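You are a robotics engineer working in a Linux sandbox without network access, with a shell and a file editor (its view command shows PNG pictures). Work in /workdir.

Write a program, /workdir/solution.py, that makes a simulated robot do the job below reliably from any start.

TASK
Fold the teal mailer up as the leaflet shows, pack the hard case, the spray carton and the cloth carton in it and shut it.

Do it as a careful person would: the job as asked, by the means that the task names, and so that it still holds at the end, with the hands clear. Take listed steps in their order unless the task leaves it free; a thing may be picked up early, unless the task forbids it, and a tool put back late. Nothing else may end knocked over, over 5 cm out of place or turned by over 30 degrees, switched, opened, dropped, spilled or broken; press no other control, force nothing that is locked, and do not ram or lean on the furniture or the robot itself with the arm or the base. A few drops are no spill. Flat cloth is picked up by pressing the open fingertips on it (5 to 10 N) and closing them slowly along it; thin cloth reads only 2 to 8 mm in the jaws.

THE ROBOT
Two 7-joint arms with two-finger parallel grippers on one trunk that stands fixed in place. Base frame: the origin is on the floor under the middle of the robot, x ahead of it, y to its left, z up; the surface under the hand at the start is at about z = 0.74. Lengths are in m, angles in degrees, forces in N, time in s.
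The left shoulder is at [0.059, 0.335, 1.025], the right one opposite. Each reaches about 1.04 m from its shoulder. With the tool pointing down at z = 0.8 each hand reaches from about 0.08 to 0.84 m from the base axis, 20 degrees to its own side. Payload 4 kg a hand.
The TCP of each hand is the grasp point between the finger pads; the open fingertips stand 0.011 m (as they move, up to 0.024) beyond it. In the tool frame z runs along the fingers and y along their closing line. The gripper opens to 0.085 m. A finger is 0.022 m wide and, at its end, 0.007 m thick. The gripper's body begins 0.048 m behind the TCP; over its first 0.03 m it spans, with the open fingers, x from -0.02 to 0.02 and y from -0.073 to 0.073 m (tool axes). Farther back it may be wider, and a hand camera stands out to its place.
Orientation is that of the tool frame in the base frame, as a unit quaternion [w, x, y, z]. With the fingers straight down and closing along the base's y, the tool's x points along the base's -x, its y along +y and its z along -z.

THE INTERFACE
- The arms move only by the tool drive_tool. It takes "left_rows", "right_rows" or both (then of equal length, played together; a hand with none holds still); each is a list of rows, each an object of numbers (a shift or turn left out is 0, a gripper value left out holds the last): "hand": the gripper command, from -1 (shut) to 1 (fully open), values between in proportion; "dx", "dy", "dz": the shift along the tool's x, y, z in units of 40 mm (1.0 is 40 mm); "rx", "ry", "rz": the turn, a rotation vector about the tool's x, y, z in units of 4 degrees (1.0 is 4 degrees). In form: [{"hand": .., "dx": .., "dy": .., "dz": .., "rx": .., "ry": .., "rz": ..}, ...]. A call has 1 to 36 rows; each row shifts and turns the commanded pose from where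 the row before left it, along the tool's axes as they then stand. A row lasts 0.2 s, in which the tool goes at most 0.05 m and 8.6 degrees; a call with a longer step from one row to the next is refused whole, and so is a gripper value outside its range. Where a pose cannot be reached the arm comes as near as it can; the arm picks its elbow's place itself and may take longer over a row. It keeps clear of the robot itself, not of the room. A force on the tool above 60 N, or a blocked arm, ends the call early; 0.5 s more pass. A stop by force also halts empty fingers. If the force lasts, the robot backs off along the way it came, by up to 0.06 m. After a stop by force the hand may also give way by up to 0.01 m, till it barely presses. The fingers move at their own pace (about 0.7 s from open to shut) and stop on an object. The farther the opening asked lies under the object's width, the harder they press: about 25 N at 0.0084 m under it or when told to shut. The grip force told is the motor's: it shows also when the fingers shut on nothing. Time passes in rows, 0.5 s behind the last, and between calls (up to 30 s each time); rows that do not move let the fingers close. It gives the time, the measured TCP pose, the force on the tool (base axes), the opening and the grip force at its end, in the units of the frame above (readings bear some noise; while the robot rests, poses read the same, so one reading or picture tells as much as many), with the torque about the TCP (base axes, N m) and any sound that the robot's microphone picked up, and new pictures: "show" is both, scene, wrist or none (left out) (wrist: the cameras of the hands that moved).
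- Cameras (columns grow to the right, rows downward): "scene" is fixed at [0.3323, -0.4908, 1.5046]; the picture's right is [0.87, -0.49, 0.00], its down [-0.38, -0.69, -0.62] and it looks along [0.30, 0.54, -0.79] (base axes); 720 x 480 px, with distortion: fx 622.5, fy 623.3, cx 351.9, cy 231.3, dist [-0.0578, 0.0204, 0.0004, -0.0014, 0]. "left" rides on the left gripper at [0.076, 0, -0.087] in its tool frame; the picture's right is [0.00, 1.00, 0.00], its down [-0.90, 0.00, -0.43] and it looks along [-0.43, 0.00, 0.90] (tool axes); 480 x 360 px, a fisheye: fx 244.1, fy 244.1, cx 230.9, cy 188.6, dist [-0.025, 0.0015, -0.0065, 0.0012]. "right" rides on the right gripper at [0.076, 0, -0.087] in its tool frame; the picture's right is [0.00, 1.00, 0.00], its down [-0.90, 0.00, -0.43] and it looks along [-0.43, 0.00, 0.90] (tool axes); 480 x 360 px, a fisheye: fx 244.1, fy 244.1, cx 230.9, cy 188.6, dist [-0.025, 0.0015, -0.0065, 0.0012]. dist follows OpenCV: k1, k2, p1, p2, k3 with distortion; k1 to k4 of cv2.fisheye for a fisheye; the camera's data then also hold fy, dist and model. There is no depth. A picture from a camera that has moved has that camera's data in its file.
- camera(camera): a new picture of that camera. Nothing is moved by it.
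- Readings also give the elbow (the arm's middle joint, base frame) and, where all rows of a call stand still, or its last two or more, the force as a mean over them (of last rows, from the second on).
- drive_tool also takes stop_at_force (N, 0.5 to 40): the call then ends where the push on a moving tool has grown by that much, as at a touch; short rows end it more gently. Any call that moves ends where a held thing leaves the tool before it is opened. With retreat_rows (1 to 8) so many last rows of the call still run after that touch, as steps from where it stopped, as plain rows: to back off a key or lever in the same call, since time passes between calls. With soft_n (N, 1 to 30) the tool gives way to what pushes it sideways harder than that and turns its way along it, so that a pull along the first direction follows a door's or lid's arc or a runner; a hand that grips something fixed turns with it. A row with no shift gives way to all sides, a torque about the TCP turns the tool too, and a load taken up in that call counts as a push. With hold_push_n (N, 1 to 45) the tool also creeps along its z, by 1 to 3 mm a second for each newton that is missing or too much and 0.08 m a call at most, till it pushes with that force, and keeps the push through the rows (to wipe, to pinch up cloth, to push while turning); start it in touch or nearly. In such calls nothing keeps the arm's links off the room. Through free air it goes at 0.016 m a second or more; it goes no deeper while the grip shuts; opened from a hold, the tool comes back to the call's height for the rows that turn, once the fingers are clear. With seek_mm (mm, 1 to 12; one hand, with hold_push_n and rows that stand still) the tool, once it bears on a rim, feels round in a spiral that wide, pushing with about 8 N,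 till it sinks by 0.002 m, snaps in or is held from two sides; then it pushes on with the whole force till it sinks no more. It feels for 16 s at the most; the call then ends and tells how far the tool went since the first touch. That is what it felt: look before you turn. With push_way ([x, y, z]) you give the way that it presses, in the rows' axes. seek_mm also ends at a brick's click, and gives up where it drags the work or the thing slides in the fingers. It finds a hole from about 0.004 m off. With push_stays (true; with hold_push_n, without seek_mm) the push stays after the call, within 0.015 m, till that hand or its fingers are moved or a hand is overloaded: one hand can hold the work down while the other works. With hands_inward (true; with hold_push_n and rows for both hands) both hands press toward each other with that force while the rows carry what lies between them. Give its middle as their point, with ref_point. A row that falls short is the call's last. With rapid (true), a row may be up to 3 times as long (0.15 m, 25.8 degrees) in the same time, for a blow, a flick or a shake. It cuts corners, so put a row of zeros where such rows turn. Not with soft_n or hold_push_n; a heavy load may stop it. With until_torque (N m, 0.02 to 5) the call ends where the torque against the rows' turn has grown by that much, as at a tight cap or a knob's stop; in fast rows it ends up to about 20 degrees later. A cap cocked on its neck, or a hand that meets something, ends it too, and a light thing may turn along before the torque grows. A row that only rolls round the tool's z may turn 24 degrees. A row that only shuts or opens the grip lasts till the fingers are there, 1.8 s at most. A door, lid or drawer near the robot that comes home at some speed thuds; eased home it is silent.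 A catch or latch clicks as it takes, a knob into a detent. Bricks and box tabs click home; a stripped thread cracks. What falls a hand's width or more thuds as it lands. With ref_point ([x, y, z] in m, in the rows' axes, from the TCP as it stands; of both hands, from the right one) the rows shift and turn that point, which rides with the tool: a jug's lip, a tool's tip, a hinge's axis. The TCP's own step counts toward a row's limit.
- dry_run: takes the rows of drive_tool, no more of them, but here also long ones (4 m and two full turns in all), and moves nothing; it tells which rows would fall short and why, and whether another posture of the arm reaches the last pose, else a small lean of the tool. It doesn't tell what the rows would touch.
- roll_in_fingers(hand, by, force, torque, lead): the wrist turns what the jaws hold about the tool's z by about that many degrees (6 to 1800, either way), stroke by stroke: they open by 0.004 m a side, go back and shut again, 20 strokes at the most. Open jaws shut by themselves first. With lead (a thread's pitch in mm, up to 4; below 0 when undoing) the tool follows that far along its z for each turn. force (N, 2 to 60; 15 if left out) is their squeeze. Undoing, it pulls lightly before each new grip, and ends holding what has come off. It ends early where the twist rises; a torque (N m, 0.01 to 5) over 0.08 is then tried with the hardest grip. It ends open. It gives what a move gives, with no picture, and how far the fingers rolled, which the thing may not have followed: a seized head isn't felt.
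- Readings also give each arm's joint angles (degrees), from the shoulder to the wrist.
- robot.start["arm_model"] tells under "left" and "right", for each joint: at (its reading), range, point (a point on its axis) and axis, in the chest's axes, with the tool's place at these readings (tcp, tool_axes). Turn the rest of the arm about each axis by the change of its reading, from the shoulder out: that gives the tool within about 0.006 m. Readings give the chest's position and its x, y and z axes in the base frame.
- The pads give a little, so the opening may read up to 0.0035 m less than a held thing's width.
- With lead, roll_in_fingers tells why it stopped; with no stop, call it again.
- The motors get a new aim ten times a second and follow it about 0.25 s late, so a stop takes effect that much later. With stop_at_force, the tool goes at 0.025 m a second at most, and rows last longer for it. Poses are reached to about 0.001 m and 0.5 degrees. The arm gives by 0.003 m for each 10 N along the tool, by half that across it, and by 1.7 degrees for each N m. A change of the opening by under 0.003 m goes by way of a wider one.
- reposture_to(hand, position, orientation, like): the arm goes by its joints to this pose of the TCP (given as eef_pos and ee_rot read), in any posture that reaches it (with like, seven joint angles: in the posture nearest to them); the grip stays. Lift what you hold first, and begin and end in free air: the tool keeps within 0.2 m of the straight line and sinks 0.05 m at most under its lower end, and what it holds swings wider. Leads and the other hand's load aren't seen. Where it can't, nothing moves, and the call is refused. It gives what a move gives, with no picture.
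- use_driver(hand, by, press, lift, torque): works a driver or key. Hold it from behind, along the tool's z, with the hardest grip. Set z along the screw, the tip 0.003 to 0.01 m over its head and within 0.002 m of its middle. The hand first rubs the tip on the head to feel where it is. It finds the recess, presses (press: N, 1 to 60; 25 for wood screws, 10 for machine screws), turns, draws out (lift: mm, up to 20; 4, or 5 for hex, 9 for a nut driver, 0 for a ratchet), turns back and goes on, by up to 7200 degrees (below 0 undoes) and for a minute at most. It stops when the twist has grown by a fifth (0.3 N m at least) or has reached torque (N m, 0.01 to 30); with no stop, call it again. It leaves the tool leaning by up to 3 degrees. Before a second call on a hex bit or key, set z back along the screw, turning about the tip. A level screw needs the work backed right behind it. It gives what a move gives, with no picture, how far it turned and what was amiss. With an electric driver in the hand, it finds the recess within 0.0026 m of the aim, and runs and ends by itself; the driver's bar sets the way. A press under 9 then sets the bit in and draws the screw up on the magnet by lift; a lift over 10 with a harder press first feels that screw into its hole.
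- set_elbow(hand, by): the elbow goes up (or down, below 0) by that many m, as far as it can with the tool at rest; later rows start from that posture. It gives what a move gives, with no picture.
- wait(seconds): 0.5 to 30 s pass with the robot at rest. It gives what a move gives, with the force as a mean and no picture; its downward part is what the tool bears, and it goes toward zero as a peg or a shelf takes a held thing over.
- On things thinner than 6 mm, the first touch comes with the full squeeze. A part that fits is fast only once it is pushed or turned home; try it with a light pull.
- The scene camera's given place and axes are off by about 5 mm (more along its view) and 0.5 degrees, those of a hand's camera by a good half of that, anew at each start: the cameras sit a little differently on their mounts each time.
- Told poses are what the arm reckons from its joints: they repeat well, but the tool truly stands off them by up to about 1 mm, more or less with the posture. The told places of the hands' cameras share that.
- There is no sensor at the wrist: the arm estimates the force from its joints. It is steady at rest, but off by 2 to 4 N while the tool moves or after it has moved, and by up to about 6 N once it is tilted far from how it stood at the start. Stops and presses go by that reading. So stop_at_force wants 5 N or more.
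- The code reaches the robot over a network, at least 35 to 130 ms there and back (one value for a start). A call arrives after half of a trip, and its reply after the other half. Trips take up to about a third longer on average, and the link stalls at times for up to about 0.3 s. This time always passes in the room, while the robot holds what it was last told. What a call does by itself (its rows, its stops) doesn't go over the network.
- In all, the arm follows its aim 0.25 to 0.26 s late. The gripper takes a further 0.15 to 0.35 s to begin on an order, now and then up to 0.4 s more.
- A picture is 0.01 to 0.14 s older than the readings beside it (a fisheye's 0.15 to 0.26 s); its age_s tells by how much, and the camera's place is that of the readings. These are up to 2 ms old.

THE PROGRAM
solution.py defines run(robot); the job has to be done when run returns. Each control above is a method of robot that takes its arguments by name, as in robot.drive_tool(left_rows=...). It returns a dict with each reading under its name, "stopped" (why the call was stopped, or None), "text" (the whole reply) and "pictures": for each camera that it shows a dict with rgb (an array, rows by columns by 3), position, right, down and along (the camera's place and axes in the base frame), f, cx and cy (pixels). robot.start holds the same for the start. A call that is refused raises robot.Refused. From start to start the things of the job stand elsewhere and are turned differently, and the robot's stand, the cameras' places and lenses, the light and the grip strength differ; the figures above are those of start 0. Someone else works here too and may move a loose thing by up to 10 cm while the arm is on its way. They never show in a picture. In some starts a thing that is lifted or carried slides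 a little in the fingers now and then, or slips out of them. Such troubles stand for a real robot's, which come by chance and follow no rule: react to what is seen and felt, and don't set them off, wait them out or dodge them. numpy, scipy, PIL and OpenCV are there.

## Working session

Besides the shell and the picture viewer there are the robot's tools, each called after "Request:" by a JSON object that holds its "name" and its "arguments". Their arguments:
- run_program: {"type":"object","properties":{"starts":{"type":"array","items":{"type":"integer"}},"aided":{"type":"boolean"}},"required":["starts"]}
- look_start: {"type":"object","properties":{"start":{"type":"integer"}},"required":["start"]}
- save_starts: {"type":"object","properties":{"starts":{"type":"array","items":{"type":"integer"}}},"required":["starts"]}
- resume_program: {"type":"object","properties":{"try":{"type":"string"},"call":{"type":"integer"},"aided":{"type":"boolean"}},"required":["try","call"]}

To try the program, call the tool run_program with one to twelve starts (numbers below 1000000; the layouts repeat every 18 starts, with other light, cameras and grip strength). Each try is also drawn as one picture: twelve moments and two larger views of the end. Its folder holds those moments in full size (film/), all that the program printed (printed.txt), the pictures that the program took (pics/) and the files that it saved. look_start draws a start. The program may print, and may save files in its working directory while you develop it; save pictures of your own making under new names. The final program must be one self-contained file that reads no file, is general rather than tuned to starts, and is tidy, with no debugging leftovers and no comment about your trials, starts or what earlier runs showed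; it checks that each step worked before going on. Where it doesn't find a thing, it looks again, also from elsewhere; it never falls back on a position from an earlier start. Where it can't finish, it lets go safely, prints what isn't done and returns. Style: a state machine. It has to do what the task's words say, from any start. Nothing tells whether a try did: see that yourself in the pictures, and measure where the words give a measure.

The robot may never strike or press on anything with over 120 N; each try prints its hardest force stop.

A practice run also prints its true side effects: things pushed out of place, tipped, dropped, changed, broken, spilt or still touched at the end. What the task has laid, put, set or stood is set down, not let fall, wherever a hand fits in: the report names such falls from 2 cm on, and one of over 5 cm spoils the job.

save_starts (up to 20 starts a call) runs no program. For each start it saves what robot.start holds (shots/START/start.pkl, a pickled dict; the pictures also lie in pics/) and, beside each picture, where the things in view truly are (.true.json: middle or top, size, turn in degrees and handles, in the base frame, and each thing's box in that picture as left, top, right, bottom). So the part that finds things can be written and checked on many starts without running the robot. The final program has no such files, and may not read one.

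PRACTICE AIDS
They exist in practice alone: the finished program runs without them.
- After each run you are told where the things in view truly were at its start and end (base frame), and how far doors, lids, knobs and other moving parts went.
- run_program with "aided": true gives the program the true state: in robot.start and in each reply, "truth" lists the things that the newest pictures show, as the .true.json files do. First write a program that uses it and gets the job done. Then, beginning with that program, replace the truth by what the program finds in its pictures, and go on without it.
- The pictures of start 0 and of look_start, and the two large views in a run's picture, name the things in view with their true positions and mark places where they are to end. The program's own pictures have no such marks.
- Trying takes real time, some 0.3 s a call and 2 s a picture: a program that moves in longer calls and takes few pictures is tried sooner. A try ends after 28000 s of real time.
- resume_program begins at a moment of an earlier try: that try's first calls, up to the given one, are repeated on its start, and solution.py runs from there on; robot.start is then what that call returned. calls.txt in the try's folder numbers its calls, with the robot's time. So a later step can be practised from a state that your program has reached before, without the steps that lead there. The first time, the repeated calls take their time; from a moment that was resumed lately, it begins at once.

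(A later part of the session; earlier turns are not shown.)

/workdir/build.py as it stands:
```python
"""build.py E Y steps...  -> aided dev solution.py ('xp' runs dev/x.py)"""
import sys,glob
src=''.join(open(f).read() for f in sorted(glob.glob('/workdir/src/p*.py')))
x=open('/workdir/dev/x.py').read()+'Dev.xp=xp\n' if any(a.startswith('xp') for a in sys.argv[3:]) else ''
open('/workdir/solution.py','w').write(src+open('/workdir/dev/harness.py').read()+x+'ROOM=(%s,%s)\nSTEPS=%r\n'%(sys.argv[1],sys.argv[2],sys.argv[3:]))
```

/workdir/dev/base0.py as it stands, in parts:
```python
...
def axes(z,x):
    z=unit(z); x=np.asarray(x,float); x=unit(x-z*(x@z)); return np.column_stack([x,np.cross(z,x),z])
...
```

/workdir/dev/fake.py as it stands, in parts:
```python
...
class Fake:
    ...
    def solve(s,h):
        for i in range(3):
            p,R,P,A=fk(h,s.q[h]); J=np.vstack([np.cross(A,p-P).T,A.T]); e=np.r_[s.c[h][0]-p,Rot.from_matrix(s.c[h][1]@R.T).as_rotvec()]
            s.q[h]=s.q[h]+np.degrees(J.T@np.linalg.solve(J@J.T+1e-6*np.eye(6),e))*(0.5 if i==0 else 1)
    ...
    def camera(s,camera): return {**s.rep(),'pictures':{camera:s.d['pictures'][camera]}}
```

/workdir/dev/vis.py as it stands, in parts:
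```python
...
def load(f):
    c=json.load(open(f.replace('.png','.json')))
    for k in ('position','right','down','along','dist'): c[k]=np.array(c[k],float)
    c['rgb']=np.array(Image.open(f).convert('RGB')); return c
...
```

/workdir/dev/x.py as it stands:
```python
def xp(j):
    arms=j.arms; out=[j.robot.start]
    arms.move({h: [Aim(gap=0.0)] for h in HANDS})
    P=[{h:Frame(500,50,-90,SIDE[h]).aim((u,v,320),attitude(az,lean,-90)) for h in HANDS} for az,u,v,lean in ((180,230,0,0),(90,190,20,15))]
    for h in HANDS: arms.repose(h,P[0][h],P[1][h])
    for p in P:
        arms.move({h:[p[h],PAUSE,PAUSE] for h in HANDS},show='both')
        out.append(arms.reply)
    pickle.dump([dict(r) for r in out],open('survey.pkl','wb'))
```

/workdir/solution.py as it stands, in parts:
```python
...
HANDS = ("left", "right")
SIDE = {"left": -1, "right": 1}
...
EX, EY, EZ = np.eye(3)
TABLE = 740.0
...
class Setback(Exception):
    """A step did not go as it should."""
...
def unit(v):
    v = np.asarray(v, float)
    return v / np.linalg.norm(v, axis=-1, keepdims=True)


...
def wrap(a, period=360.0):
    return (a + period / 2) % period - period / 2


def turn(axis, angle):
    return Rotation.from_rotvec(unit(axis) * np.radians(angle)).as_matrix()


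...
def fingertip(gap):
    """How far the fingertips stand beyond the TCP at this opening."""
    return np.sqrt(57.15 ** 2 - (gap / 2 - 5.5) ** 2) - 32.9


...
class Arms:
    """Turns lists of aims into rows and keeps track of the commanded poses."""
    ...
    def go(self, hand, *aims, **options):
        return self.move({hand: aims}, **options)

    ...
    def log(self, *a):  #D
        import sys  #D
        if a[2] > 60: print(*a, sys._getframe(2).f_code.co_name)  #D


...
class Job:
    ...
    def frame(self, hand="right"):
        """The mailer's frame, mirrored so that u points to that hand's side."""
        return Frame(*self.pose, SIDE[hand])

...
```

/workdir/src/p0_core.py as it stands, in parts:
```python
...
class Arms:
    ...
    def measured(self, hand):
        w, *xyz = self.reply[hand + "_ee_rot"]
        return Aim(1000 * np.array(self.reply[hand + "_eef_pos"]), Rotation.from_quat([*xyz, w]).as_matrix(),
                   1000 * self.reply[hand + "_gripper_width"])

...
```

```bash
cd /workdir; for d in runs/050_*; do echo $d $(ls -l --time-style=+%T $d | awk 'NR>1{printf "%s=%s ",$7,$6}'); done
cat > /tmp/r.py <<'E'
import sys,pickle,glob; sys.path[:0]=['/workdir/dev']
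from vis import *
ims=[]
for st in (1,4,9):
    R=pickle.load(open(f'/workdir/runs/050_start{st}/survey.pkl','rb'))
    ims.append(np.hstack([R[i]['pictures'][c]['rgb'] for i in (1,2) for c in ('left','right')]))
Image.fromarray(np.vstack(ims)).resize((1600,900)).save('/tmp/m.png')
print({k:(v if k!='rgb' else v.dtype) for k,v in R[1]['pictures']['left'].items()}, list(R[1]['pictures']))
E
python3 /tmp/r.py
```

```text
runs/050_start0 calls.txt=00:00:00 film=15:42:48 film.png=00:00:00 pics=15:42:43 printed.txt=15:42:30 solution.py=15:42:30 survey.pkl=15:42:43
runs/050_start1 calls.txt=00:00:00 film=15:42:31 film.png=00:00:00 pics=15:42:25 printed.txt=15:42:08 solution.py=15:42:07 survey.pkl=15:42:25
runs/050_start10 calls.txt=00:00:00 film=15:42:47 film.png=00:00:00 pics=15:42:41 printed.txt=15:42:27 solution.py=15:42:27 survey.pkl=15:42:41
runs/050_start16 calls.txt=00:00:00 film=15:42:08 film.png=00:00:00 pics=15:42:02 printed.txt=15:41:44 solution.py=15:41:44 survey.pkl=15:42:02
runs/050_start17 calls.txt=00:00:00 film=15:42:09 film.png=00:00:00 pics=15:42:03 printed.txt=15:41:42 solution.py=15:41:42 survey.pkl=15:42:03
runs/050_start2 calls.txt=00:00:00 film=15:43:03 film.png=00:00:00 pics=15:42:57 printed.txt=15:42:30 solution.py=15:42:30 survey.pkl=15:42:57
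runs/050_start3 calls.txt=00:00:00 film=15:42:51 film.png=00:00:00 pics=15:42:46 printed.txt=15:42:29 solution.py=15:42:29 survey.pkl=15:42:46
runs/050_start4 calls.txt=00:00:00 film=15:42:08 film.png=00:00:00 pics=15:42:01 printed.txt=15:41:44 solution.py=15:41:44 survey.pkl=15:42:01
runs/050_start5 calls.txt=00:00:00 film=15:42:28 film.png=00:00:00 pics=15:42:20 printed.txt=15:42:07 solution.py=15:42:06 survey.pkl=15:42:20
runs/050_start7 calls.txt=00:00:00 film=15:42:27 film.png=00:00:00 pics=15:42:20 printed.txt=15:42:07 solution.py=15:42:07 survey.pkl=15:42:20
runs/050_start8 calls.txt=00:00:00 film=15:42:05 film.png=00:00:00 pics=15:41:59 printed.txt=15:41:43 solution.py=15:41:43 survey.pkl=15:41:59
runs/050_start9 calls.txt=00:00:00 film=15:42:36 film.png=00:00:00 pics=15:42:30 printed.txt=15:42:08 solution.py=15:42:07 survey.pkl=15:42:30
{'position': array([0.5009, 0.2037, 1.1702]), 'right': array([-1.    , -0.0037,  0.0035]), 'down': array([-0.0018,  0.9022,  0.4312]), 'along': array([-0.0048,  0.4312, -0.9022]), 'f': 244.1, 'cx': 230.9, 'cy': 188.6, 'fy': 244.1, 'dist': array([-0.025 ,  0.0015, -0.0065,  0.0012]), 'model': 'fisheye', 'age_s': 0.177, 'rgb': dtype('uint8')} ['scene', 'right', 'left']
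```

View /tmp/m.png

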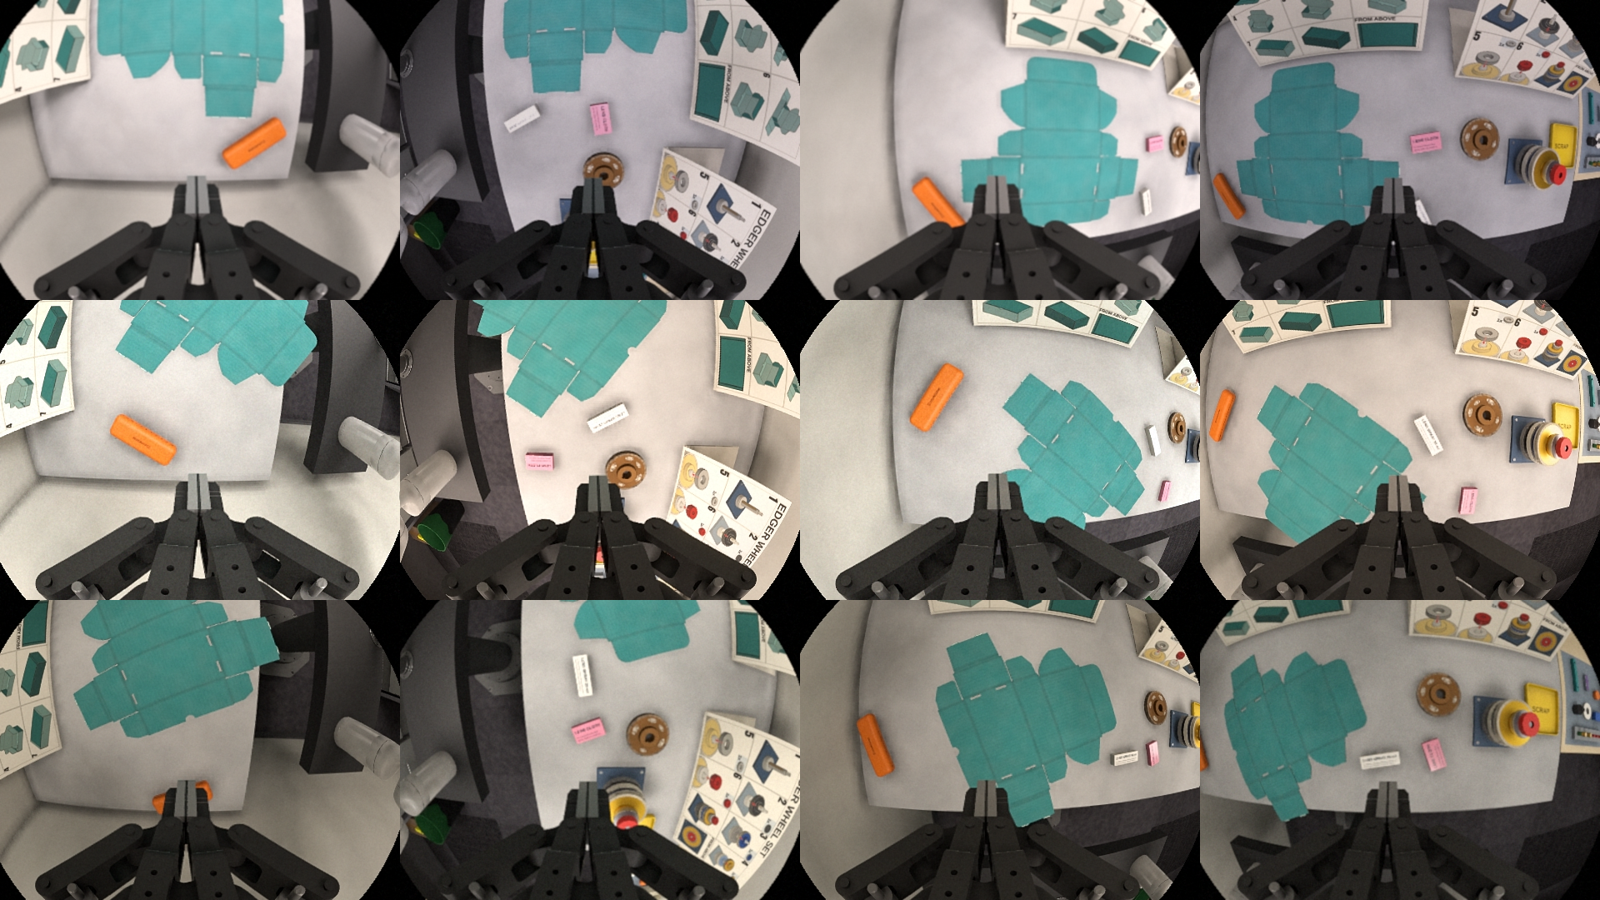

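```bash
cd /workdir && cat > src/p1_model.py <<'E'


# ---------------------------------------------------------------- shapes

Panel = namedtuple("Panel", "parent hinge outward outline")


def make_panels():
    """The flat blank: each panel's parent, a point on its crease, the way it leaves it, and its outline."""
    def both(half):
        return half + [(-u, v) for u, v in reversed(half)]
    panels = {
        "floor": Panel(None, (0, 0), (0, 1), both([(103.2, -56.5), (103.2, 56.5)])),
        "front wall": Panel("floor", (0, -56.5), (0, -1), both([(4, -110), (10, -119), (100, -119), (100, -56.5)])),
        "back wall": Panel("floor", (0, 56.5), (0, 1), both([(100, 56.5), (100, 119.5)])),
        "lid": Panel("back wall", (0, 119.5), (0, 1), both([(92.2, 119.5), (92.2, 229.1)])),
        "tuck flap": Panel("lid", (0, 229.1), (0, 1), both([(85, 229.1), (85, 267), (79, 280), (66, 285.5)]))}
    for hand, s in SIDE.items():
        for name, parent, outline in (
                ("front ear", "front wall", [(100, -119), (125, -118), (150, -104.5), (150, -59.5), (100, -59.5)]),
                ("back ear", "back wall", [(100, 59.5), (150, 59.5), (150, 104.5), (125, 118), (100, 119)]),
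                ("lid wing", "lid", [(92.2, 121), (107, 125), (120, 133), (135, 152), (144, 169), (144, 203),
                                     (92.2, 222)]),
                ("outer wall", "floor", [(103.2, -58), (166.2, -58), (166.2, 58), (103.2, 58)]),
                ("wall top", hand + " outer wall", [(166.2, -58), (173.2, -58), (173.2, 58), (166.2, 58)]),
                ("inner wall", hand + " wall top", [(173.2, -53), (233, -51), (233, 51), (173.2, 53)])):
            panels[hand + " " + name] = Panel(parent, (s * outline[0][0], 0), (s, 0),
                                              [(s * u, v) for u, v in outline][::s])
    return panels


def make_chart():
    """The flat blank at a pixel for each mm, with each panel's number on it and -1 beside it."""
    chart = np.full((600, 600), -1, np.int16)
    for i, panel in enumerate(PANELS.values()):
        cv2.fillPoly(chart, [np.round(np.add(panel.outline, 300)).astype(np.int32)], i)
    return chart


def panel_at(flat):
    u, v = np.clip(np.round(flat[..., :2] + 300), 0, 599).astype(int).T
    return CHART[v, u].T


def make_rim():
    """Points round all the panels: their panel's number, their flat place and the way out of the panel."""
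    rim = []
    for i, panel in enumerate(PANELS.values()):
        corners = np.c_[panel.outline, np.zeros(len(panel.outline))]
        for a, b in zip(corners, np.roll(corners, -1, 0)):
            count = int(np.linalg.norm(b - a) / 7) + 1
            rim += [(i, a + (b - a) * (k + 0.5) / count, np.cross(unit(b - a), EZ)) for k in range(count)]
    return map(np.array, zip(*rim))


PANELS = make_panels()
CHART = make_chart()
RIM_PANEL, RIM, RIM_OUT = make_rim()
RIM_CUT = panel_at(RIM + 4 * RIM_OUT) < 0
POSE = ("x", "y", "yaw")


def panel_places(shape):
    """The turns and shifts that take each panel's flat (u, v, 0) into the base frame.

    A shape maps x, y and yaw to the floor's pose, and each panel's name to the angle it is folded by.
    """
    places = {None: (turn(EZ, shape["yaw"]), np.array([shape["x"], shape["y"], TABLE + 1.5]))}
    for name, panel in PANELS.items():
        R, t = places[panel.parent]
        fold = turn([panel.outward[1], -panel.outward[0], 0], shape.get(name, 0.0))
        hinge = np.array([*panel.hinge, 0.0])
        places[name] = R @ fold, t + R @ (hinge - fold @ hinge)
    return [np.array(part) for part in zip(*(places[name] for name in PANELS))]


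def block(*ranges, count=2):
    """Points that fill a box."""
    return np.stack(np.meshgrid(*(np.linspace(*ends, count) for ends in ranges)), -1).reshape(-1, len(ranges))


def hand_parts(gap):
    """Convex parts of a hand in its tool frame: two fingers, their links, the palm, and last the wrist."""
    tip = fingertip(gap)
    finger = block((-13, 13), (gap / 2 - 2, gap / 2 + 17), (tip - 45, tip + 2))
    links = np.r_[block((-16, 16), (gap / 2 - 2, gap / 2 + 38), (tip - 55, tip - 42)),
                  block((-21, 21), (0, 76), (-70, -45))]
    return [finger, finger * [1, -1, 1], links, links * [1, -1, 1], block((-21, 21), (-40, 40), (-80, -42)),
            block((-56, 104), (-48, 48), (-330, -78), count=4)]


# Size; whether it is gripped end to end, and how deep; its place in the box and its underside's height when let go.
Item = namedtuple("Item", "size lengthwise depth place")
ITEMS = {"hard case": Item((155, 52, 34), False, 15, (0, 3, 6)),
         "spray carton": Item((85, 28, 22), False, 8, (37, -21, 18)),
         "cloth carton": Item((66, 38, 18), True, 7, (-43, -23, 17))}
CASE, SPRAY, CLOTH = ITEMS
MAILER = "mailer"
E
cat > src/p2_sight.py <<'E'


# ---------------------------------------------------------------- sight

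class View:
    """A picture from a hand's camera, in colours that make the table white."""

    def __init__(self, hand, picture, poses, mount):
        self.hand, self.lens, self.mount = hand, picture, mount
        self.centre = 1000 * np.array(picture["position"])
        self.axes = np.array([picture[key] for key in ("right", "down", "along")])
        rgb = cv2.GaussianBlur(np.asarray(picture["rgb"], np.float32), (0, 0), 0.7)
        clear = np.zeros(rgb.shape[:2], np.uint8)
        cv2.circle(clear, (int(picture["cx"]), int(picture["cy"])), int(0.97 * picture["f"]), 1, -1)
        for owner, pose in poses.items():
            for part in hand_parts(pose.gap)[:5 if owner == hand else 6]:
                points = pose.p + part @ pose.R.T
                points = points[(points - self.centre) @ self.axes[2] > 0]
                if len(points) > 2:
                    cv2.fillConvexPoly(clear, cv2.convexHull(self.pixels(points).astype(np.int32)), 0)
        self.clear = clear.astype(np.float32)
        seen = rgb[::4, ::4][clear[::4, ::4] > 0]
        grey = seen[np.ptp(seen, axis=1) < 0.3 * seen.max(1)]
        self.rgb = rgb / np.median(grey[grey[:, 1] > 0.7 * np.percentile(grey[:, 1], 97)], axis=0)
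        r, g, b = self.rgb.transpose(2, 0, 1)
        self.chroma = g - r
        pale = cv2.morphologyEx(self.rgb.min(2), cv2.MORPH_CLOSE, np.ones((5, 5)))
        self.tint = {MAILER: np.clip(5 * (np.minimum(g, b) - r) / (g + 0.08) - 0.7, 0, 1),
                     CASE: np.clip(4 * np.minimum(r - g, g - b) / (r + 0.08), 0, 1),
                     CLOTH: np.clip(5 * (np.minimum(r - g, 3 * (b - g) + 0.1)) / (r + 0.08), 0, 1),
                     SPRAY: 3 * np.log(np.maximum(pale, 0.1))}

    def pixels(self, points):
        local = (points - self.centre) @ self.axes.T - self.mount[:3]
        local = local + np.cross(local, np.radians(self.mount[3:]))
        aside = np.linalg.norm(local[..., :2], axis=-1, keepdims=True) + 1e-9
        angle = np.minimum(np.arctan2(aside, local[..., 2:]), 1.6)
        angle = angle * np.polyval([*self.lens["dist"][::-1], 1], angle ** 2)
        return local[..., :2] / aside * angle * [self.lens["f"], self.lens["fy"]] + [self.lens["cx"], self.lens["cy"]]

    def sample(self, layer, pixels):
        """The layer's values at a grid of pixels; NaN where the view is not clear."""
        pixels = pixels.astype(np.float32)
        clear = cv2.remap(self.clear, pixels, None, cv2.INTER_LINEAR)
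        return np.where(clear > 0.99, cv2.remap(layer, pixels, None, cv2.INTER_LINEAR), np.nan)

    def rim(self, places, out=0.0):
        """The panels' rim points, on the faces that are turned to this camera."""
        R, t = (part[RIM_PANEL] for part in places)
        points = np.einsum("nij,nj->ni", R, RIM + out * RIM_OUT) + t
        return points + 1.5 * R[:, :, 2] * np.sign(((self.centre - points) * R[:, :, 2]).sum(1))[:, None]

    def silhouette(self, places):
        pixels, mask = np.round(8 * self.pixels(self.rim(places))).astype(np.int32), np.zeros_like(self.clear)
        for i in range(len(PANELS)):
            cv2.fillPoly(mask, [pixels[RIM_PANEL == i]], 1, shift=3)
        return mask

    def edges(self, places, reach):
        """Seeks where the teal ends near each rim point in view. Returns their numbers, normals and found pixels."""
        points = self.rim(places)
        pixels = self.pixels(points)
        R, t = places
        along = self.pixels(points + np.einsum("nij,nj->ni", R[RIM_PANEL], np.cross(EZ, RIM_OUT))) - pixels
        normal = unit(along[:, ::-1] * [1, -1] + 1e-9)
        normal *= np.sign(((self.pixels(self.rim(places, 1.0)) - pixels) * normal).sum(1))[:, None]
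        mask = cv2.morphologyEx(self.silhouette(places), cv2.MORPH_CLOSE, np.ones((5, 5)))
        ladder = self.sample(mask, pixels[:, None] + np.array([-3, 3, 6])[:, None] * normal[:, None])
        outermost = (ladder[:, 0] > 0.9) & (ladder[:, 1:].sum(1) < 0.1)
        # Against other panels, a rim shows only by its brown cut edge.
        ray = self.centre - points
        facing = (np.einsum("nij,nj->ni", R[RIM_PANEL], RIM_OUT) * ray).sum(1) / (ray ** 2).sum(1)
        start, way = (points - t[:, None]) @ R, ray @ R
        share = -start[..., 2] / (way[..., 2] + 1e-9)
        hit = panel_at(start + share[..., None] * way) == np.arange(len(R))[:, None]
        hidden = (hit & (share > 0.015) & (share < 1)).any(0)
        index = np.flatnonzero(~hidden & (outermost | RIM_CUT & (ladder.sum(1) > 2.9) & (facing * self.lens["f"] > 0.6)))
        if not len(index):
            return index, normal[index], pixels[index]
        steps = np.arange(-reach - 1, reach + 1.1, 0.5)
        grid = pixels[index, None] + steps[:, None] * normal[index, None]
        chroma, teal = self.sample(self.chroma, grid), self.sample(self.tint[MAILER], grid - 1.5 * normal[index, None])
        fall = np.nan_to_num((chroma[:, :-4] - chroma[:, 4:]) * (teal[:, :-4] > 0.5))
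        best = np.argmax((fall * (1 - 0.5 * (steps[2:-2] / reach) ** 2))[:, 1:-1], axis=1) + 1
        before, peak, after = (fall[np.arange(len(index)), best + k] for k in (-1, 0, 1))
        shift = steps[2:-2][best] + np.clip(0.25 * (before - after) / np.minimum(before + after - 2 * peak, -1e-6), -0.5, 0.5)
        found = (peak > 0.05) & np.isfinite(chroma[:, np.abs(steps) < 4]).all(1)
        index = index[found]
        return index, normal[index], pixels[index] + shift[found, None] * normal[index]


def plan_view(views, layer, xs, ys, height):
    """The views' mean of a layer on a level grid at this height over the table, and where any of them sees it."""
    grid = np.stack(np.meshgrid(xs, ys, [TABLE + height], indexing="ij"), -1)[:, :, 0]
    values = np.array([view.sample(layer(view), view.pixels(grid)) for view in views])
    weights = np.isfinite(values) * [unit(view.centre - grid)[..., 2] ** 6 for view in views]
    total = weights.sum(0)
    return ((np.nan_to_num(values) * weights).sum(0) / (total + 1e-12)).astype(np.float32), total > 0


def find_table(views):
    """The x of the table's front edge and the y of its left edge."""
    def sharpest(xs, ys, axis, strength):
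        light, seen = plan_view(views, lambda view: view.rgb[..., 1].copy(), xs, ys, 0)
        slope = ndimage.gaussian_filter1d(np.where(seen, light, np.nan), 2, axis, order=1)
        return float((xs, ys)[axis][np.argmax(strength(np.nan_to_num(slope)))])
    front = sharpest(np.arange(150, 550), np.arange(-400, 450, 5), 0, lambda slope: np.median(slope, 1))
    return front, sharpest(front + np.arange(10, 450, 5), np.arange(300, 800), 1, lambda slope: np.abs(np.median(slope, 0)))


def find_blank(views):
    """The flat blank's rough pose."""
    xs, ys = np.arange(-100, 1150, 6), np.arange(-650, 800, 6)
    teal, seen = plan_view(views, lambda view: view.tint[MAILER], xs, ys, 3)
    grid = np.stack(np.meshgrid(*[np.arange(-300, 301, 6)] * 2, [0], indexing="ij"), -1)[:, :, 0]
    found = []
    for yaw in range(-180, 180, 4):
        stencil = (panel_at(grid @ turn(EZ, yaw)) >= 0).astype(np.float32)
        _, score, _, (j, i) = cv2.minMaxLoc(cv2.matchTemplate((2 * teal - 1) * seen, stencil, cv2.TM_CCORR))
        found.append((score / stencil.sum(), xs[i + 50], ys[j + 50], yaw))
    score, *pose = max(found)
    if score < 0.4:
        raise Setback("the mailer is not in sight")
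    return dict(zip(POSE, map(float, pose)))


def fit(views, shape, doubts, reaches=(20, 12, 7, 4, 3), mounts=()):
    """Refines the shape's entries named in doubts (and these camera mounts) on the edges seen.

    Returns the shape and the share of the edges found that agree with it.
    """
    keys, guess = list(doubts), dict(shape)
    doubt = np.array([*doubts.values(), *[3, 3, 3, 0.4, 0.4, 0.4] * len(mounts)], float)

    def places_at(change):
        shape.update({key: guess.get(key, 0.0) + by for key, by in zip(keys, change)})
        for i, mount in enumerate(mounts):
            mount[:] = change[len(keys) + 6 * i:][:6]
        return panel_places(shape)

    def misses(change):
        places = places_at(change)
        return np.concatenate([((view.pixels(view.rim(places)[index]) - found) * normal).sum(1)
                               for view, (index, normal, found) in zip(views, edges)])
    shape, change = dict(shape), np.zeros(len(doubt))
    for reach in reaches:
        edges = [view.edges(places_at(change), reach) for view in views]
        first = misses(change)
        slopes = np.array([misses(change + nudge) - first for nudge in 0.01 * np.eye(len(doubt))]).T / 0.01
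        step = np.zeros(len(doubt))
        for width in reach / np.array([2, 3, 4, 5, 5]):
            weighted = slopes.T * 0.25 / (1 + ((first + slopes @ step) / width) ** 2) ** 2
            step = -np.linalg.solve(weighted @ slopes + np.diag(doubt ** -2), weighted @ first + change / doubt ** 2)
        change += step
    last = np.abs(misses(change))
    return shape, (last < 1.2).sum() / (len(last) + 10)


def find_item(views, name, xs, ys, yaws, size, base=0.0):
    """The best place on this grid for the thing's top face: how clearly it stands out, x, y and yaw."""
    pitch = xs[1] - xs[0]
    half = int((np.hypot(*size[:2]) / 2 + 10) / pitch)
    wide = [axis[0] + pitch * np.arange(-half, len(axis) + half) for axis in (xs, ys)]
    tint, seen = plan_view(views, lambda view: view.tint[name], *wide, base + size[2] * (0.7 if name == CASE else 1))
    tint = tint[tuple(ndimage.distance_transform_edt(~seen, return_distances=False, return_indices=True))]
    grid = pitch * np.stack(np.meshgrid(*[np.arange(-half, half + 1)] * 2, [0], indexing="ij"), -1)[:, :, 0]
    found = []
    for yaw in yaws:
        flat = (grid @ turn(EZ, yaw))[..., :2]

        def mean(middle, extent):
            stencil = np.clip((np.divide(extent, 2) - np.abs(flat - middle)) / pitch + 0.5, 0, 1).prod(-1)
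            return cv2.matchTemplate(tint, (stencil / stencil.sum()).astype(np.float32), cv2.TM_CCORR)
        sides = [mean((s * (size[0] / 2 + 4), 0), (8, size[1])) for s in (-1, 1)]
        sides += [mean((0, s * (size[1] / 2 + 4)), (size[0], 8)) for s in (-1, 1)]
        _, score, _, (j, i) = cv2.minMaxLoc((np.clip(mean(0, size[:2]) - np.array(sides), 0, None).prod(0)) ** 0.25)
        found.append((score, float(xs[i]), float(ys[j]), float(yaw)))
    return max(found)
E
cat > dev/tv.py <<'E'
import sys,pickle,glob,time; sys.path[:0]=['/workdir','/workdir/dev']
from solution import *
class RB: pass
def views(r,mounts):
    rb=RB(); rb.start=r; a=Arms(rb)
    return [View(h,r['pictures'][h],a.aim,mounts[h]) for h in HANDS if h in r['pictures']]
def truth(Rs):
    T={t['name']:t for r in Rs for t in r['truth']}
    m=T['teal mailer']; c=np.array(m['centre']); u=turn(EZ,m['yaw'])[:,0]
    sc=sum((np.array(t['pivot'])-c)@u*(('right' in n)-('left' in n)) for n,t in T.items() if 'moves' in t)
    return np.array([1000*c[0],1000*c[1],wrap(m['yaw']+(180 if sc<0 else 0))]),T
if __name__=='__main__':
  for st in (0,1,2,3,4,5,7,8,9,10,16,17):
    R=pickle.load(open(f'/workdir/runs/050_start{st}/survey.pkl','rb')); t0=time.time()
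    M={h:np.zeros(6) for h in HANDS}; V=views(R[1],M)+views(R[2],M); P,T=truth(R)
    s=find_blank(V); s,q=fit(V,s,dict(x=20,y=20,yaw=5),mounts=list(M.values()))
    e=np.array([s[k] for k in POSE])-P; e[2]=wrap(e[2]); E,L=find_table(V)
    o='%2d e%s q%.2f E%g L%g'%(st,e.round(1),q,E,L)
    for n,it in ITEMS.items():
        f=find_item(V,n,np.arange(E,E+450,3),np.arange(L-900,L,3),range(0,180,8),it.size); t=T[n]
        o+=' | %.2f %3.0f %3.0f %3.0f'%(f[0],f[1]-1000*t['centre'][0],f[2]-1000*t['centre'][1],wrap(f[3]-t['yaw'],180))
    print(o,'%.1fs'%(time.time()-t0), M['left'].round(1))
E
python3 build.py 400 40 && python3 dev/tv.py
```

```text
 0 e[ 0.   0.1 -0.3] q0.89 E298 L477 | 0.78   0   0   1 | 1.48 -17 164  17 | 0.55   2   0   3 0.7s [ 1.4  1.1 -4.6  0.2  0.2 -0.1]
 1 e[ 0.  -1.1 -0.2] q0.88 E248 L479 | 0.66   1  -3   4 | 1.34 -56 312 -70 | 0.62  -1   2  -4 0.7s [-1.3  1.3  1.2 -0.2 -0.4  0.2]
 2 e[ 2.1  0.7 -0.5] q0.89 E301 L479 | 0.74   1   0   1 | 1.12 -44 513  49 | 0.61   2   3   3 0.7s [-0.2 -0.2 -2.6  0.   0.2 -0.3]
 3 e[1.8 1.2 0.2] q0.90 E351 L530 | 0.64   0  -1  -1 | 1.04 -241 215  38 | 0.64   2   2   3 0.6s [ 0.3 -3.3  2.8  0.2  0.2 -0.2]
 4 e[ 0.1 -0.6 -0.5] q0.83 E299 L479 | 0.69   2  -1  -3 | 1.61 -204 136  83 | 0.41   5   5  -1 0.7s [-1.5  0.2 -0.3 -0.2  0.1 -0.3]
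 5 e[ 1.4  1.3 -0.3] q0.91 E399 L479 | 0.76   2  -1  -2 | 1.19 -14 197  89 | 0.54  -2   3  -2 0.7s [ 0.2  2.5 -1.2 -0.2 -0.   0.2]
 7 e[-0.5 -0.4  0.4] q0.89 E299 L478 | 0.71  -1  -2  -2 | 1.33 -30 176  71 | 0.43  -1   0  -7 0.7s [ 1.6 -0.6 -1.5  0.1  0.2  0. ]
 8 e[ 2.7 -0.9 -0.2] q0.83 E300 L479 | 0.75   4   1  -1 | 1.19   2   2  -3 | 0.41  19  -3 -85 0.7s [-0.4 -1.9  0.2  0.1 -0.1  0.4]
 9 e[-0.4  0.6  0.1] q0.89 E349 L577 | 0.56  -1  -4  -5 | 1.18 -116 342   6 | 0.57   2   2  -4 0.7s [ 3.1  0.8 -2.3 -0.   0.6 -0. ]
10 e[ 3.9 -1.1  0.3] q0.89 E252 L478 | 0.74   3  -3   2 | 1.14 -113 553 -48 | 0.61   1   0  -2 0.7s [-1.7  0.7  0.3 -0.1 -0.3 -0.1]
16 e[1.  1.3 0.3] q0.85 E297 L482 | 0.71   0   0   2 | 1.42 -50 387 -15 | 0.59   1   3  -2 0.7s [ 1.8  0.5  3.7 -0.2  0.2 -0.1]
17 e[-1.1  0.9  0.2] q0.89 E346 L529 | 0.73  -2   0   3 | 1.57 -73 203   4 | 0.52   0   3  -3 0.7s [ 1.1 -1.5  3.3  0.1 -0.   0.1]
```

```bash
cd /workdir && cat > dev/tv2.py <<'E'
from tv import *
acc=[[] for _ in RIM]; es=[]
for st in (0,1,2,3,4,5,7,8,9,10,16,17):
    R=pickle.load(open(f'/workdir/runs/050_start{st}/survey.pkl','rb'))
    M={h:np.zeros(6) for h in HANDS}; V=views(R[1],M)+views(R[2],M)+(views(R[0],M) if '0' in sys.argv else []); P,T=truth(R)
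    s=find_blank(V); s,q=fit(V,s,dict(x=20,y=20,yaw=5),mounts=list(M.values())); pl=panel_places(s); rs=[]
    es.append([s['x']-P[0],s['y']-P[1]])
    for v in V:
        i,n,f=v.edges(pl,3); p=v.pixels(v.rim(pl)[i]); sc=((v.pixels(v.rim(pl,1.)[i])-p)*n).sum(1); r=((f-p)*n).sum(1); rs.append(np.median(np.abs(r)))
        for a,b,c in zip(i,r,sc):
            if c>.35: acc[a].append(b/c)
print(np.round(es,1).T, np.round(rs,2))
if 'r' in sys.argv:
  for k,n in enumerate(PANELS):
    if n.startswith('left') : continue
    print(n,' '.join('(%.0f,%.0f)%+.1f'%(*RIM[i,:2],np.median(acc[i]+acc[np.argmin(np.linalg.norm(RIM*[-1,1,1]-RIM[i],axis=1))])) for i in np.flatnonzero(RIM_PANEL==k) if len(acc[i])>6 and RIM[i,0]>0))
E
cd dev; python3 tv2.py r; python3 tv2.py 0
```

```text
[[ 0.   0.   2.1  1.8  0.1  1.4 -0.5  2.7 -0.4  3.9  1.  -1.1]
 [ 0.1 -1.1  0.7  1.2 -0.6  1.3 -0.4 -0.9  0.6 -1.1  1.3  0.9]] [0.33 0.33 0.43 0.33]
floor 
front wall (6,-112)-1.6 (8,-117)-2.4 (13,-119)-0.2 (20,-119)+0.2 (27,-119)+0.2 (34,-119)+0.2 (41,-119)+0.2 (48,-119)+0.2 (55,-119)+0.2 (62,-119)+0.2 (69,-119)+0.2 (76,-119)+0.2 (83,-119)+0.1 (90,-119)+0.2 (97,-119)-0.1 (2,-110)-1.0
back wall 
lid (92,226)-0.6 (89,229)-0.3
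tuck flap (85,232)+1.9 (85,239)+1.3 (85,245)+1.4 (85,251)+1.6 (85,258)+1.3 (85,264)+1.1 (84,269)+1.0 (82,274)+1.2 (80,278)+0.3 (77,281)+0.1 (72,283)+0.5 (68,285)-0.0 (63,286)-0.2 (56,286)-0.1 (49,286)-0.2 (42,286)-0.1 (35,286)-0.1 (28,286)-0.1 (21,286)-0.1 (14,286)-0.2 (7,286)-0.1
right front ear (103,-119)-1.4 (109,-119)-1.9 (116,-118)-2.2 (122,-118)-2.3 (128,-117)-2.0 (132,-114)-1.4 (138,-111)-1.8 (142,-109)-1.7 (148,-106)-1.9 (150,-101)+0.5 (150,-95)+1.3 (150,-88)+1.3 (150,-82)+1.2 (150,-76)+1.1 (150,-69)+1.1 (150,-63)+0.3
right back ear (150,63)+0.3 (150,69)+1.1 (150,76)+1.2 (150,82)+1.1 (150,88)+1.1 (150,95)+1.2 (150,101)-0.0 (148,106)-2.3 (142,109)-2.2 (138,111)-2.0 (132,114)-2.1 (128,117)-2.5 (122,118)-2.6
right lid wing (114,129)-1.5 (118,132)-2.0 (122,135)-1.9 (126,140)-1.1 (129,145)-0.8 (133,150)-0.9 (136,155)-0.3 (140,160)+0.1 (142,166)+0.4 (144,172)+0.6 (144,179)+0.9 (144,186)+0.8 (144,193)+0.8 (144,200)+0.7 (141,204)+0.2 (134,207)+0.3 (128,209)+0.3 (121,211)+0.2 (115,214)+0.1 (108,216)-0.0 (102,218)-0.0 (95,221)+0.4
right outer wall (156,-58)-0.6 (163,-58)-0.6 (163,58)-1.1 (156,58)-0.8
right wall top (168,-58)-3.1 (171,-58)-4.3 (173,55)-5.4 (171,58)-4.4 (168,58)-3.5
right inner wall (177,-53)+0.3 (183,-53)+0.1 (190,-52)+0.2 (196,-52)+0.0 (203,-52)-0.0 (210,-52)-0.1 (216,-52)-0.2 (223,-51)-0.3 (230,-51)-0.6 (233,-48)-0.2 (233,-41)+0.5 (233,-34)+1.1 (233,-27)+1.2 (233,-20)+0.6 (233,-14)-0.1 (233,-7)-0.3 (233,0)-0.2 (233,7)-0.2 (233,14)+0.0 (233,20)+0.9 (233,27)+1.0 (233,34)+0.9 (233,41)+0.3 (233,48)-0.1 (230,51)-0.8 (223,51)-0.7 (216,52)-0.4 (210,52)-0.4 (203,52)-0.3 (196,52)-0.2 (190,52)-0.1 (183,53)+0.0 (177,53)+0.1
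[[-0.1 -0.6  2.   0.9 -0.6  0.8 -1.3  1.2 -0.7  2.7  0.9 -1.5]
 [ 0.1 -1.1  0.6  0.9  0.4  0.9 -0.9 -1.8  0.2 -1.  -0.5  0.6]] [0.42 0.33 0.47 0.34 0.36 0.4 ]
```

```bash
cd /workdir && python3 - <<'E'
s=open('src/p1_model.py').read()
for a,b in (("both([(4, -110), (10, -119), (100, -119), (100, -56.5)]))","\n                            both([(4, -109), (9, -113), (11, -119.2), (100, -119.2), (100, -56.5)]))"),
 ("both([(85, 229.1), (85, 267), (79, 280), (66, 285.5)])","both([(86.3, 229.1), (86.3, 267), (79.5, 280), (66, 285.4)])"),
 ("[(100, -119), (125, -118), (150, -104.5), (150, -59.5), (100, -59.5)]","[(100, -117), (125, -116), (151.2, -101.5), (151.2, -60), (100, -60)]"),
 ("[(100, 59.5), (150, 59.5), (150, 104.5), (125, 118), (100, 119)]","[(100, 60), (151.2, 60), (151.2, 101.5), (125, 116), (100, 117)]"),
 ("(107, 125), (120, 133), (135, 152), (144, 169), (144, 203),\n                                     (92.2, 222)","(106, 125.5), (120, 135.5), (135, 153), (144.7, 169),\n                                     (144.7, 203), (92.2, 222)"),
 ("[(103.2, -58), (166.2, -58), (166.2, 58), (103.2, 58)]","[(103.2, -57.4), (166.2, -57.4), (166.2, 57.4), (103.2, 57.4)]"),
 ("[(166.2, -58), (173.2, -58), (173.2, 58), (166.2, 58)]","[(166.2, -53.4), (173.2, -53.4), (173.2, 53.4), (166.2, 53.4)]"),
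 ("[(173.2, -53), (233, -51), (233, 51), (173.2, 53)]","[(173.2, -53.4), (233.3, -50.3), (233.3, 50.3), (173.2, 53.4)]")):
    assert a in s,a; s=s.replace(a,b)
open('src/p1_model.py','w').write(s.replace("(0, -1), \n","(0, -1),\n"))
E
python3 build.py 400 40; cd dev; python3 tv2.py; python3 tv2.py 0; cat > tv3.py <<'E'
from tv import *
from scipy.optimize import least_squares
for st in (2,5,8,10,17):
    R=pickle.load(open(f'/workdir/runs/050_start{st}/survey.pkl','rb'))
    M={h:np.zeros(6) for h in HANDS}; V=views(R[1],M)+views(R[2],M)+views(R[0],M); P,T=truth(R)
    s=find_blank(V); s,q=fit(V,s,dict(x=20,y=20,yaw=5),mounts=list(M.values())); pl=panel_places(s); ed=[v.edges(pl,3) for v in V]; L=[dict(v.lens) for v in V]
    for mode in (0,1):
        def res(p):
            pl=panel_places(dict(x=P[0]+p[0],y=P[1]+p[1],yaw=P[2]+p[2])); M['left'][:]=p[3:9]; M['right'][:]=p[9:15]
            for v,l in zip(V,L):
                k=p[15+4*(v.hand=='right'):][:4]*mode; v.lens={**l,'f':l['f']+k[0],'fy':l['fy']+k[0],'cx':l['cx']+k[1],'cy':l['cy']+k[2],'dist':l['dist']+[k[3]/100,0,0,0]}
            return np.r_[np.concatenate([((v.pixels(v.rim(pl)[i])-f)*n).sum(1) for v,(i,n,f) in zip(V,ed)]),p[15:]*.01]
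        r=least_squares(res,np.zeros(23),loss='cauchy',f_scale=.7); print(st,mode,'%.0f'%r.cost,r.x[:3].round(1),r.x[3:9].round(1),r.x[15:].round(1))
E
python3 tv3.py
```

```text
[[ 0.  -0.6  1.7  1.  -0.2  1.3 -1.1  2.2 -0.4  3.2  0.4 -1. ]
 [-0.  -0.9  0.6  1.2  0.   1.2 -0.7 -0.6  0.2 -0.9  1.3  0.7]] [0.19 0.15 0.16 0.18]
[[ 0.  -0.7  1.8  0.7 -0.4  1.  -1.4  1.4 -0.4  2.5  0.3 -1.1]
 [-0.2 -1.   0.8  1.2  0.2  0.8 -0.9 -1.4  0.3 -0.9  0.3  0.6]] [0.2  0.14 0.19 0.17 0.15 0.19]
2 0 40 [ 1.8  0.8 -0.3] [ 2.3  0.7 -2.8 -0.1  0.1 -0.6] [0. 0. 0. 0. 0. 0. 0. 0.]
2 1 34 [ 1.9  0.9 -0.3] [ 2.8  1.6 -3.4 -0.1  0.3 -0.6] [-0.2  1.3  0.6  0.4 -1.8 -0.9  1.   1. ]
5 0 34 [ 0.9  0.7 -0.3] [ 0.1  3.3 -0.8 -0.1  0.1  0.1] [0. 0. 0. 0. 0. 0. 0. 0.]
5 1 29 [ 1.   0.8 -0.3] [-0.1  2.6 -9.4 -0.3  0.2  0.1] [ 4.4  0.2  0.5 -0.9  4.1  0.5  1.6 -0.8]
8 0 73 [ 1.4 -1.3 -0.2] [-1.5 -4.6  0.1 -0.3 -0.   0.7] [0. 0. 0. 0. 0. 0. 0. 0.]
8 1 71 [ 1.4 -1.1 -0.2] [-0.8 -4.7 -1.1 -0.3  0.5  0.7] [ 0.8  2.4 -0.  -0.2 -2.3  0.1  0.2  0.9]
10 0 34 [ 2.3 -0.8  0.3] [-0.6  1.8  1.1 -0.1 -0.3  0. ] [0. 0. 0. 0. 0. 0. 0. 0.]
10 1 28 [ 2.3 -0.7  0.3] [-1.1  3.9  0.4 -0.5  0.3  0.1] [-0.   2.4  2.6  0.3 -0.6 -0.7  1.8  0.6]
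17 0 39 [-1.1  0.6  0.3] [ 0.3 -0.9  4.1  0.2  0.   0.1] [0. 0. 0. 0. 0. 0. 0. 0.]
17 1 37 [-1.   0.7  0.3] [ 0.6 -0.5  7.2  0.1  0.4  0.1] [-1.6  1.5  0.6  0.2 -2.4  0.6  0.5  0.8]
```

```bash
cd /workdir/dev; cat > tv3.py <<'E'
from tv import *
from scipy.optimize import least_squares
out={}
for st in (0,1,2,3,4,5,7,8,9,10,16,17):
    R=pickle.load(open(f'/workdir/runs/050_start{st}/survey.pkl','rb'))
    M={h:np.zeros(6) for h in HANDS}; V=views(R[1],M)+views(R[2],M)+views(R[0],M); P,T=truth(R)
    tcp=[1000*np.array(r[h+'_eef_pos']) for r in (R[1],R[2],R[0]) for h in HANDS]
    s=find_blank(V); s,q=fit(V,s,dict(x=20,y=20,yaw=5),mounts=list(M.values())); pl=panel_places(s); ed=[v.edges(pl,3) for v in V]; L=[(v.centre,v.axes) for v in V]
    for mode in ('none','hand','view','height','scale'):
        def res(p):
            pl=panel_places(dict(x=P[0]+p[0],y=P[1]+p[1],yaw=P[2]+p[2])); M['left'][:]=p[3:9]; M['right'][:]=p[9:15]
            for i,(v,(c,A),t) in enumerate(zip(V,L,tcp)):
                k=p[15:].reshape(6,6)[i if mode=='view' else i%2]*(mode in('hand','view')); Q=Rotation.from_rotvec(np.radians(k[:3])).as_matrix()
                v.centre=t+Q@(c-t)+k[3:]; v.axes=A@Q.T
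            if mode=='height': pl[1][:,2]+=p[15]*20
            return np.r_[np.concatenate([((v.pixels(v.rim(pl)[i]+(mode=='scale')*p[15]*.05*(v.rim(pl)[i]-pl[1][0]))-f)*n).sum(1) for v,(i,n,f) in zip(V,ed)]),.5*p[3:15]/([3,3,3,.4,.4,.4]*2),.5*p[15:]/([.2,.2,.2,.7,.7,.7]*6)]
        r=least_squares(res,np.zeros(51),loss='soft_l1',f_scale=.7); out.setdefault(mode,[]).append([*r.x[:2],r.cost,r.x[16],r.x[22]])
for m,o in out.items(): print(m); print(np.round(o,1).T[:5 if m=='hand' else 3])
E
python3 tv3.py
```

```text
none
[[ 0.  -0.7  1.8  0.7 -0.1  0.9 -1.3  1.4 -0.5  2.4  0.2 -1.1]
 [-0.4 -0.9  0.8  1.2  0.3  0.8 -0.9 -1.1  0.3 -0.8  0.4  0.6]
 [51.7 35.  46.  38.  54.  37.4 45.4 91.9 39.9 38.6 79.6 43.5]]
hand
[[ 0.9 -0.7  1.4  0.5  0.3  0.5 -1.3  2.8  0.4  2.3 -0.6  1. ]
 [-1.3 -0.8  0.6  0.6  0.1  0.7 -1.  -0.7  0.7 -0.8  1.1  0.3]
 [38.5 31.  24.7 31.9 27.2 31.2 32.2 37.8 35.3 27.  37.  35.8]
 [-0.3 -0.   0.1  0.1 -0.2  0.1 -0.1 -0.2 -0.2 -0.   0.1 -0.4]
 [-0.  -0.  -0.  -0.1 -0.   0.   0.1 -0.3  0.1 -0.1 -0.2 -0.2]]
view
[[ 0.9 -0.5  1.6  0.4  0.2  0.8 -1.1  2.4  0.7  2.4  0.1  0.9]
 [-1.3 -0.8  0.6  0.7  0.5  0.4 -0.9 -0.9  0.9 -0.5  0.8 -0. ]
 [37.8 30.1 24.5 30.4 26.  28.9 32.  35.7 32.  25.5 33.2 34.6]]
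height
[[-0.1 -0.8  1.7  0.6 -0.4  0.9 -1.5  0.9 -0.4  2.1 -0.4 -1.1]
 [-0.4 -0.9  0.8  1.2  0.4  0.8 -0.9 -1.   0.3 -0.7  0.3  0.6]
 [51.3 34.2 45.  37.9 52.2 37.2 44.4 86.9 39.5 35.9 68.2 43.4]]
scale
[[ 0.1 -0.8  1.   0.6 -0.5  0.9 -1.4  1.4 -0.5  1.5  0.  -1.1]
 [-0.3 -0.9  0.8  1.2  0.3  0.8 -0.8 -1.   0.3 -0.8  0.6  0.6]
 [45.1 32.4 26.4 33.6 32.1 37.4 35.2 46.4 39.8 27.8 47.1 43.3]]
```

```bash
cd /workdir && python3 - <<'E'
s=open('src/p2_sight.py').read()
a=s.index("        seen = rgb[::4"); b=s.index("    def pixels")
s=s[:a]+'''        grey = (clear > 0) & (np.ptp(rgb, axis=2) < 0.3 * rgb.max(2))
        grey &= rgb[..., 1] > 0.5 * np.percentile(rgb[grey, 1], 97)
        self.rgb = rgb / np.median(rgb[grey], axis=0)
        r, g, b = self.rgb.transpose(2, 0, 1)
        self.chroma = g - r
        self.tint = {MAILER: np.clip(5 * (np.minimum(g, b) - r) / (g + 0.08) - 0.7, 0, 1)}
        light, share = (cv2.blur(np.float32(grey * layer), (61, 61)) + 1e-3 for layer in (g, 1))
        self.bare = np.float32((np.ptp(self.rgb, axis=2) < 0.13) & (g > 0.75 * light / share) & grey)
        # Closing takes the print off the things.
        r, g, b = cv2.morphologyEx(self.rgb, cv2.MORPH_CLOSE, np.ones((5, 5))).transpose(2, 0, 1)
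        self.tint[CASE] = np.clip(6 * np.minimum(r - g, 2 * (g - b)) / (r + 0.08) - 1, 0, 1)
        self.tint[CLOTH] = np.clip(6 * (r - g - 3 * np.maximum(g - b, 0)) / (r + 0.08), 0, 1)
        self.tint[SPRAY] = np.clip(5 * (np.minimum(r, b) * share / light - 0.95), 0, 1) * (1 - self.tint[CLOTH])

'''+s[b:]
open('src/p2_sight.py','w').write(s)
E
python3 build.py 400 40; python3 dev/tv.py | cut -c1-95; cat > /tmp/r.py <<'E'
import sys; sys.path[:0]=['/workdir/dev']
from tv import *
rows=[]
for st in (4,8,9):
    R=pickle.load(open(f'/workdir/runs/050_start{st}/survey.pkl','rb')); v=views(R[2],{h:np.zeros(6) for h in HANDS})[1]
    rows.append(np.hstack([v.lens['rgb']*(.6+.4*v.clear[...,None])+60*(1-v.clear[...,None])*[1,0,0],255*np.dstack([v.tint[CLOTH],v.tint[SPRAY],v.tint[CASE]]),255*np.dstack([v.bare,v.tint[MAILER],0*v.bare])]))
cv2.imwrite('/tmp/m.png',cv2.resize(np.vstack(rows)[...,::-1].clip(0,255).astype(np.uint8),None,fx=.75,fy=.75))
E
python3 /tmp/r.py
```

```text
 0 e[ 0.  -0.  -0.3] q0.98 E298 L478 | 0.83   0   1   1 | 0.84   1   0   1 | 0.58  -1   1   3 0
 1 e[-0.6 -0.9 -0.2] q0.98 E247 L478 | 0.75   0  -1  -4 | 0.82  -3  -1  -2 | 0.64  -2   1  -4 0
 2 e[ 1.7  0.6 -0.3] q0.98 E301 L478 | 0.85   1  -1   1 | 0.62   1   2   1 | 0.66   2   2   3 0
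 3 e[1.  1.2 0.3] q0.98 E351 L529 | 0.78   0   1  -1 | 0.83   2   1  -2 | 0.68   2   1   3 0.8s
 4 e[-0.2  0.  -0.5] q0.97 E298 L479 | 0.78  -2  -1  -3 | 0.69  -1  -2   3 | 0.46   1   2  -9 0
 5 e[ 1.3  1.2 -0.3] q0.99 E399 L479 | 0.82   2  -1  -2 | 0.73   1   2  -3 | 0.56  -2   3  -2 0
 7 e[-1.1 -0.7  0.4] q0.99 E298 L478 | 0.80  -2  -2  -2 | 0.83  -1  -1  -1 | 0.60  -2   0   1 0
 8 e[ 2.2 -0.6 -0.1] q0.96 E300 L479 | 0.82   1   1  -1 | 0.80   2  -1  -3 | 0.40  16  -6  87 0
 9 e[-0.4  0.2  0.1] q0.98 E349 L577 | 0.66  -1  -1   3 | 0.83   1   0  -2 | 0.61   2  -1   4 0
10 e[ 3.2 -0.9  0.3] q0.98 E251 L477 | 0.82   2  -1   2 | 0.82   0   0   0 | 0.62   3  -1  -2 0
16 e[0.4 1.2 0.3] q0.97 E297 L481 | 0.80   0  -1   2 | 0.84  -2   2   1 | 0.59  -2   2  -2 0.8s
17 e[-1.   0.7  0.2] q0.99 E347 L529 | 0.80  -1   0   3 | 0.78  -3   2  -4 | 0.59  -2   0  -3 0
```

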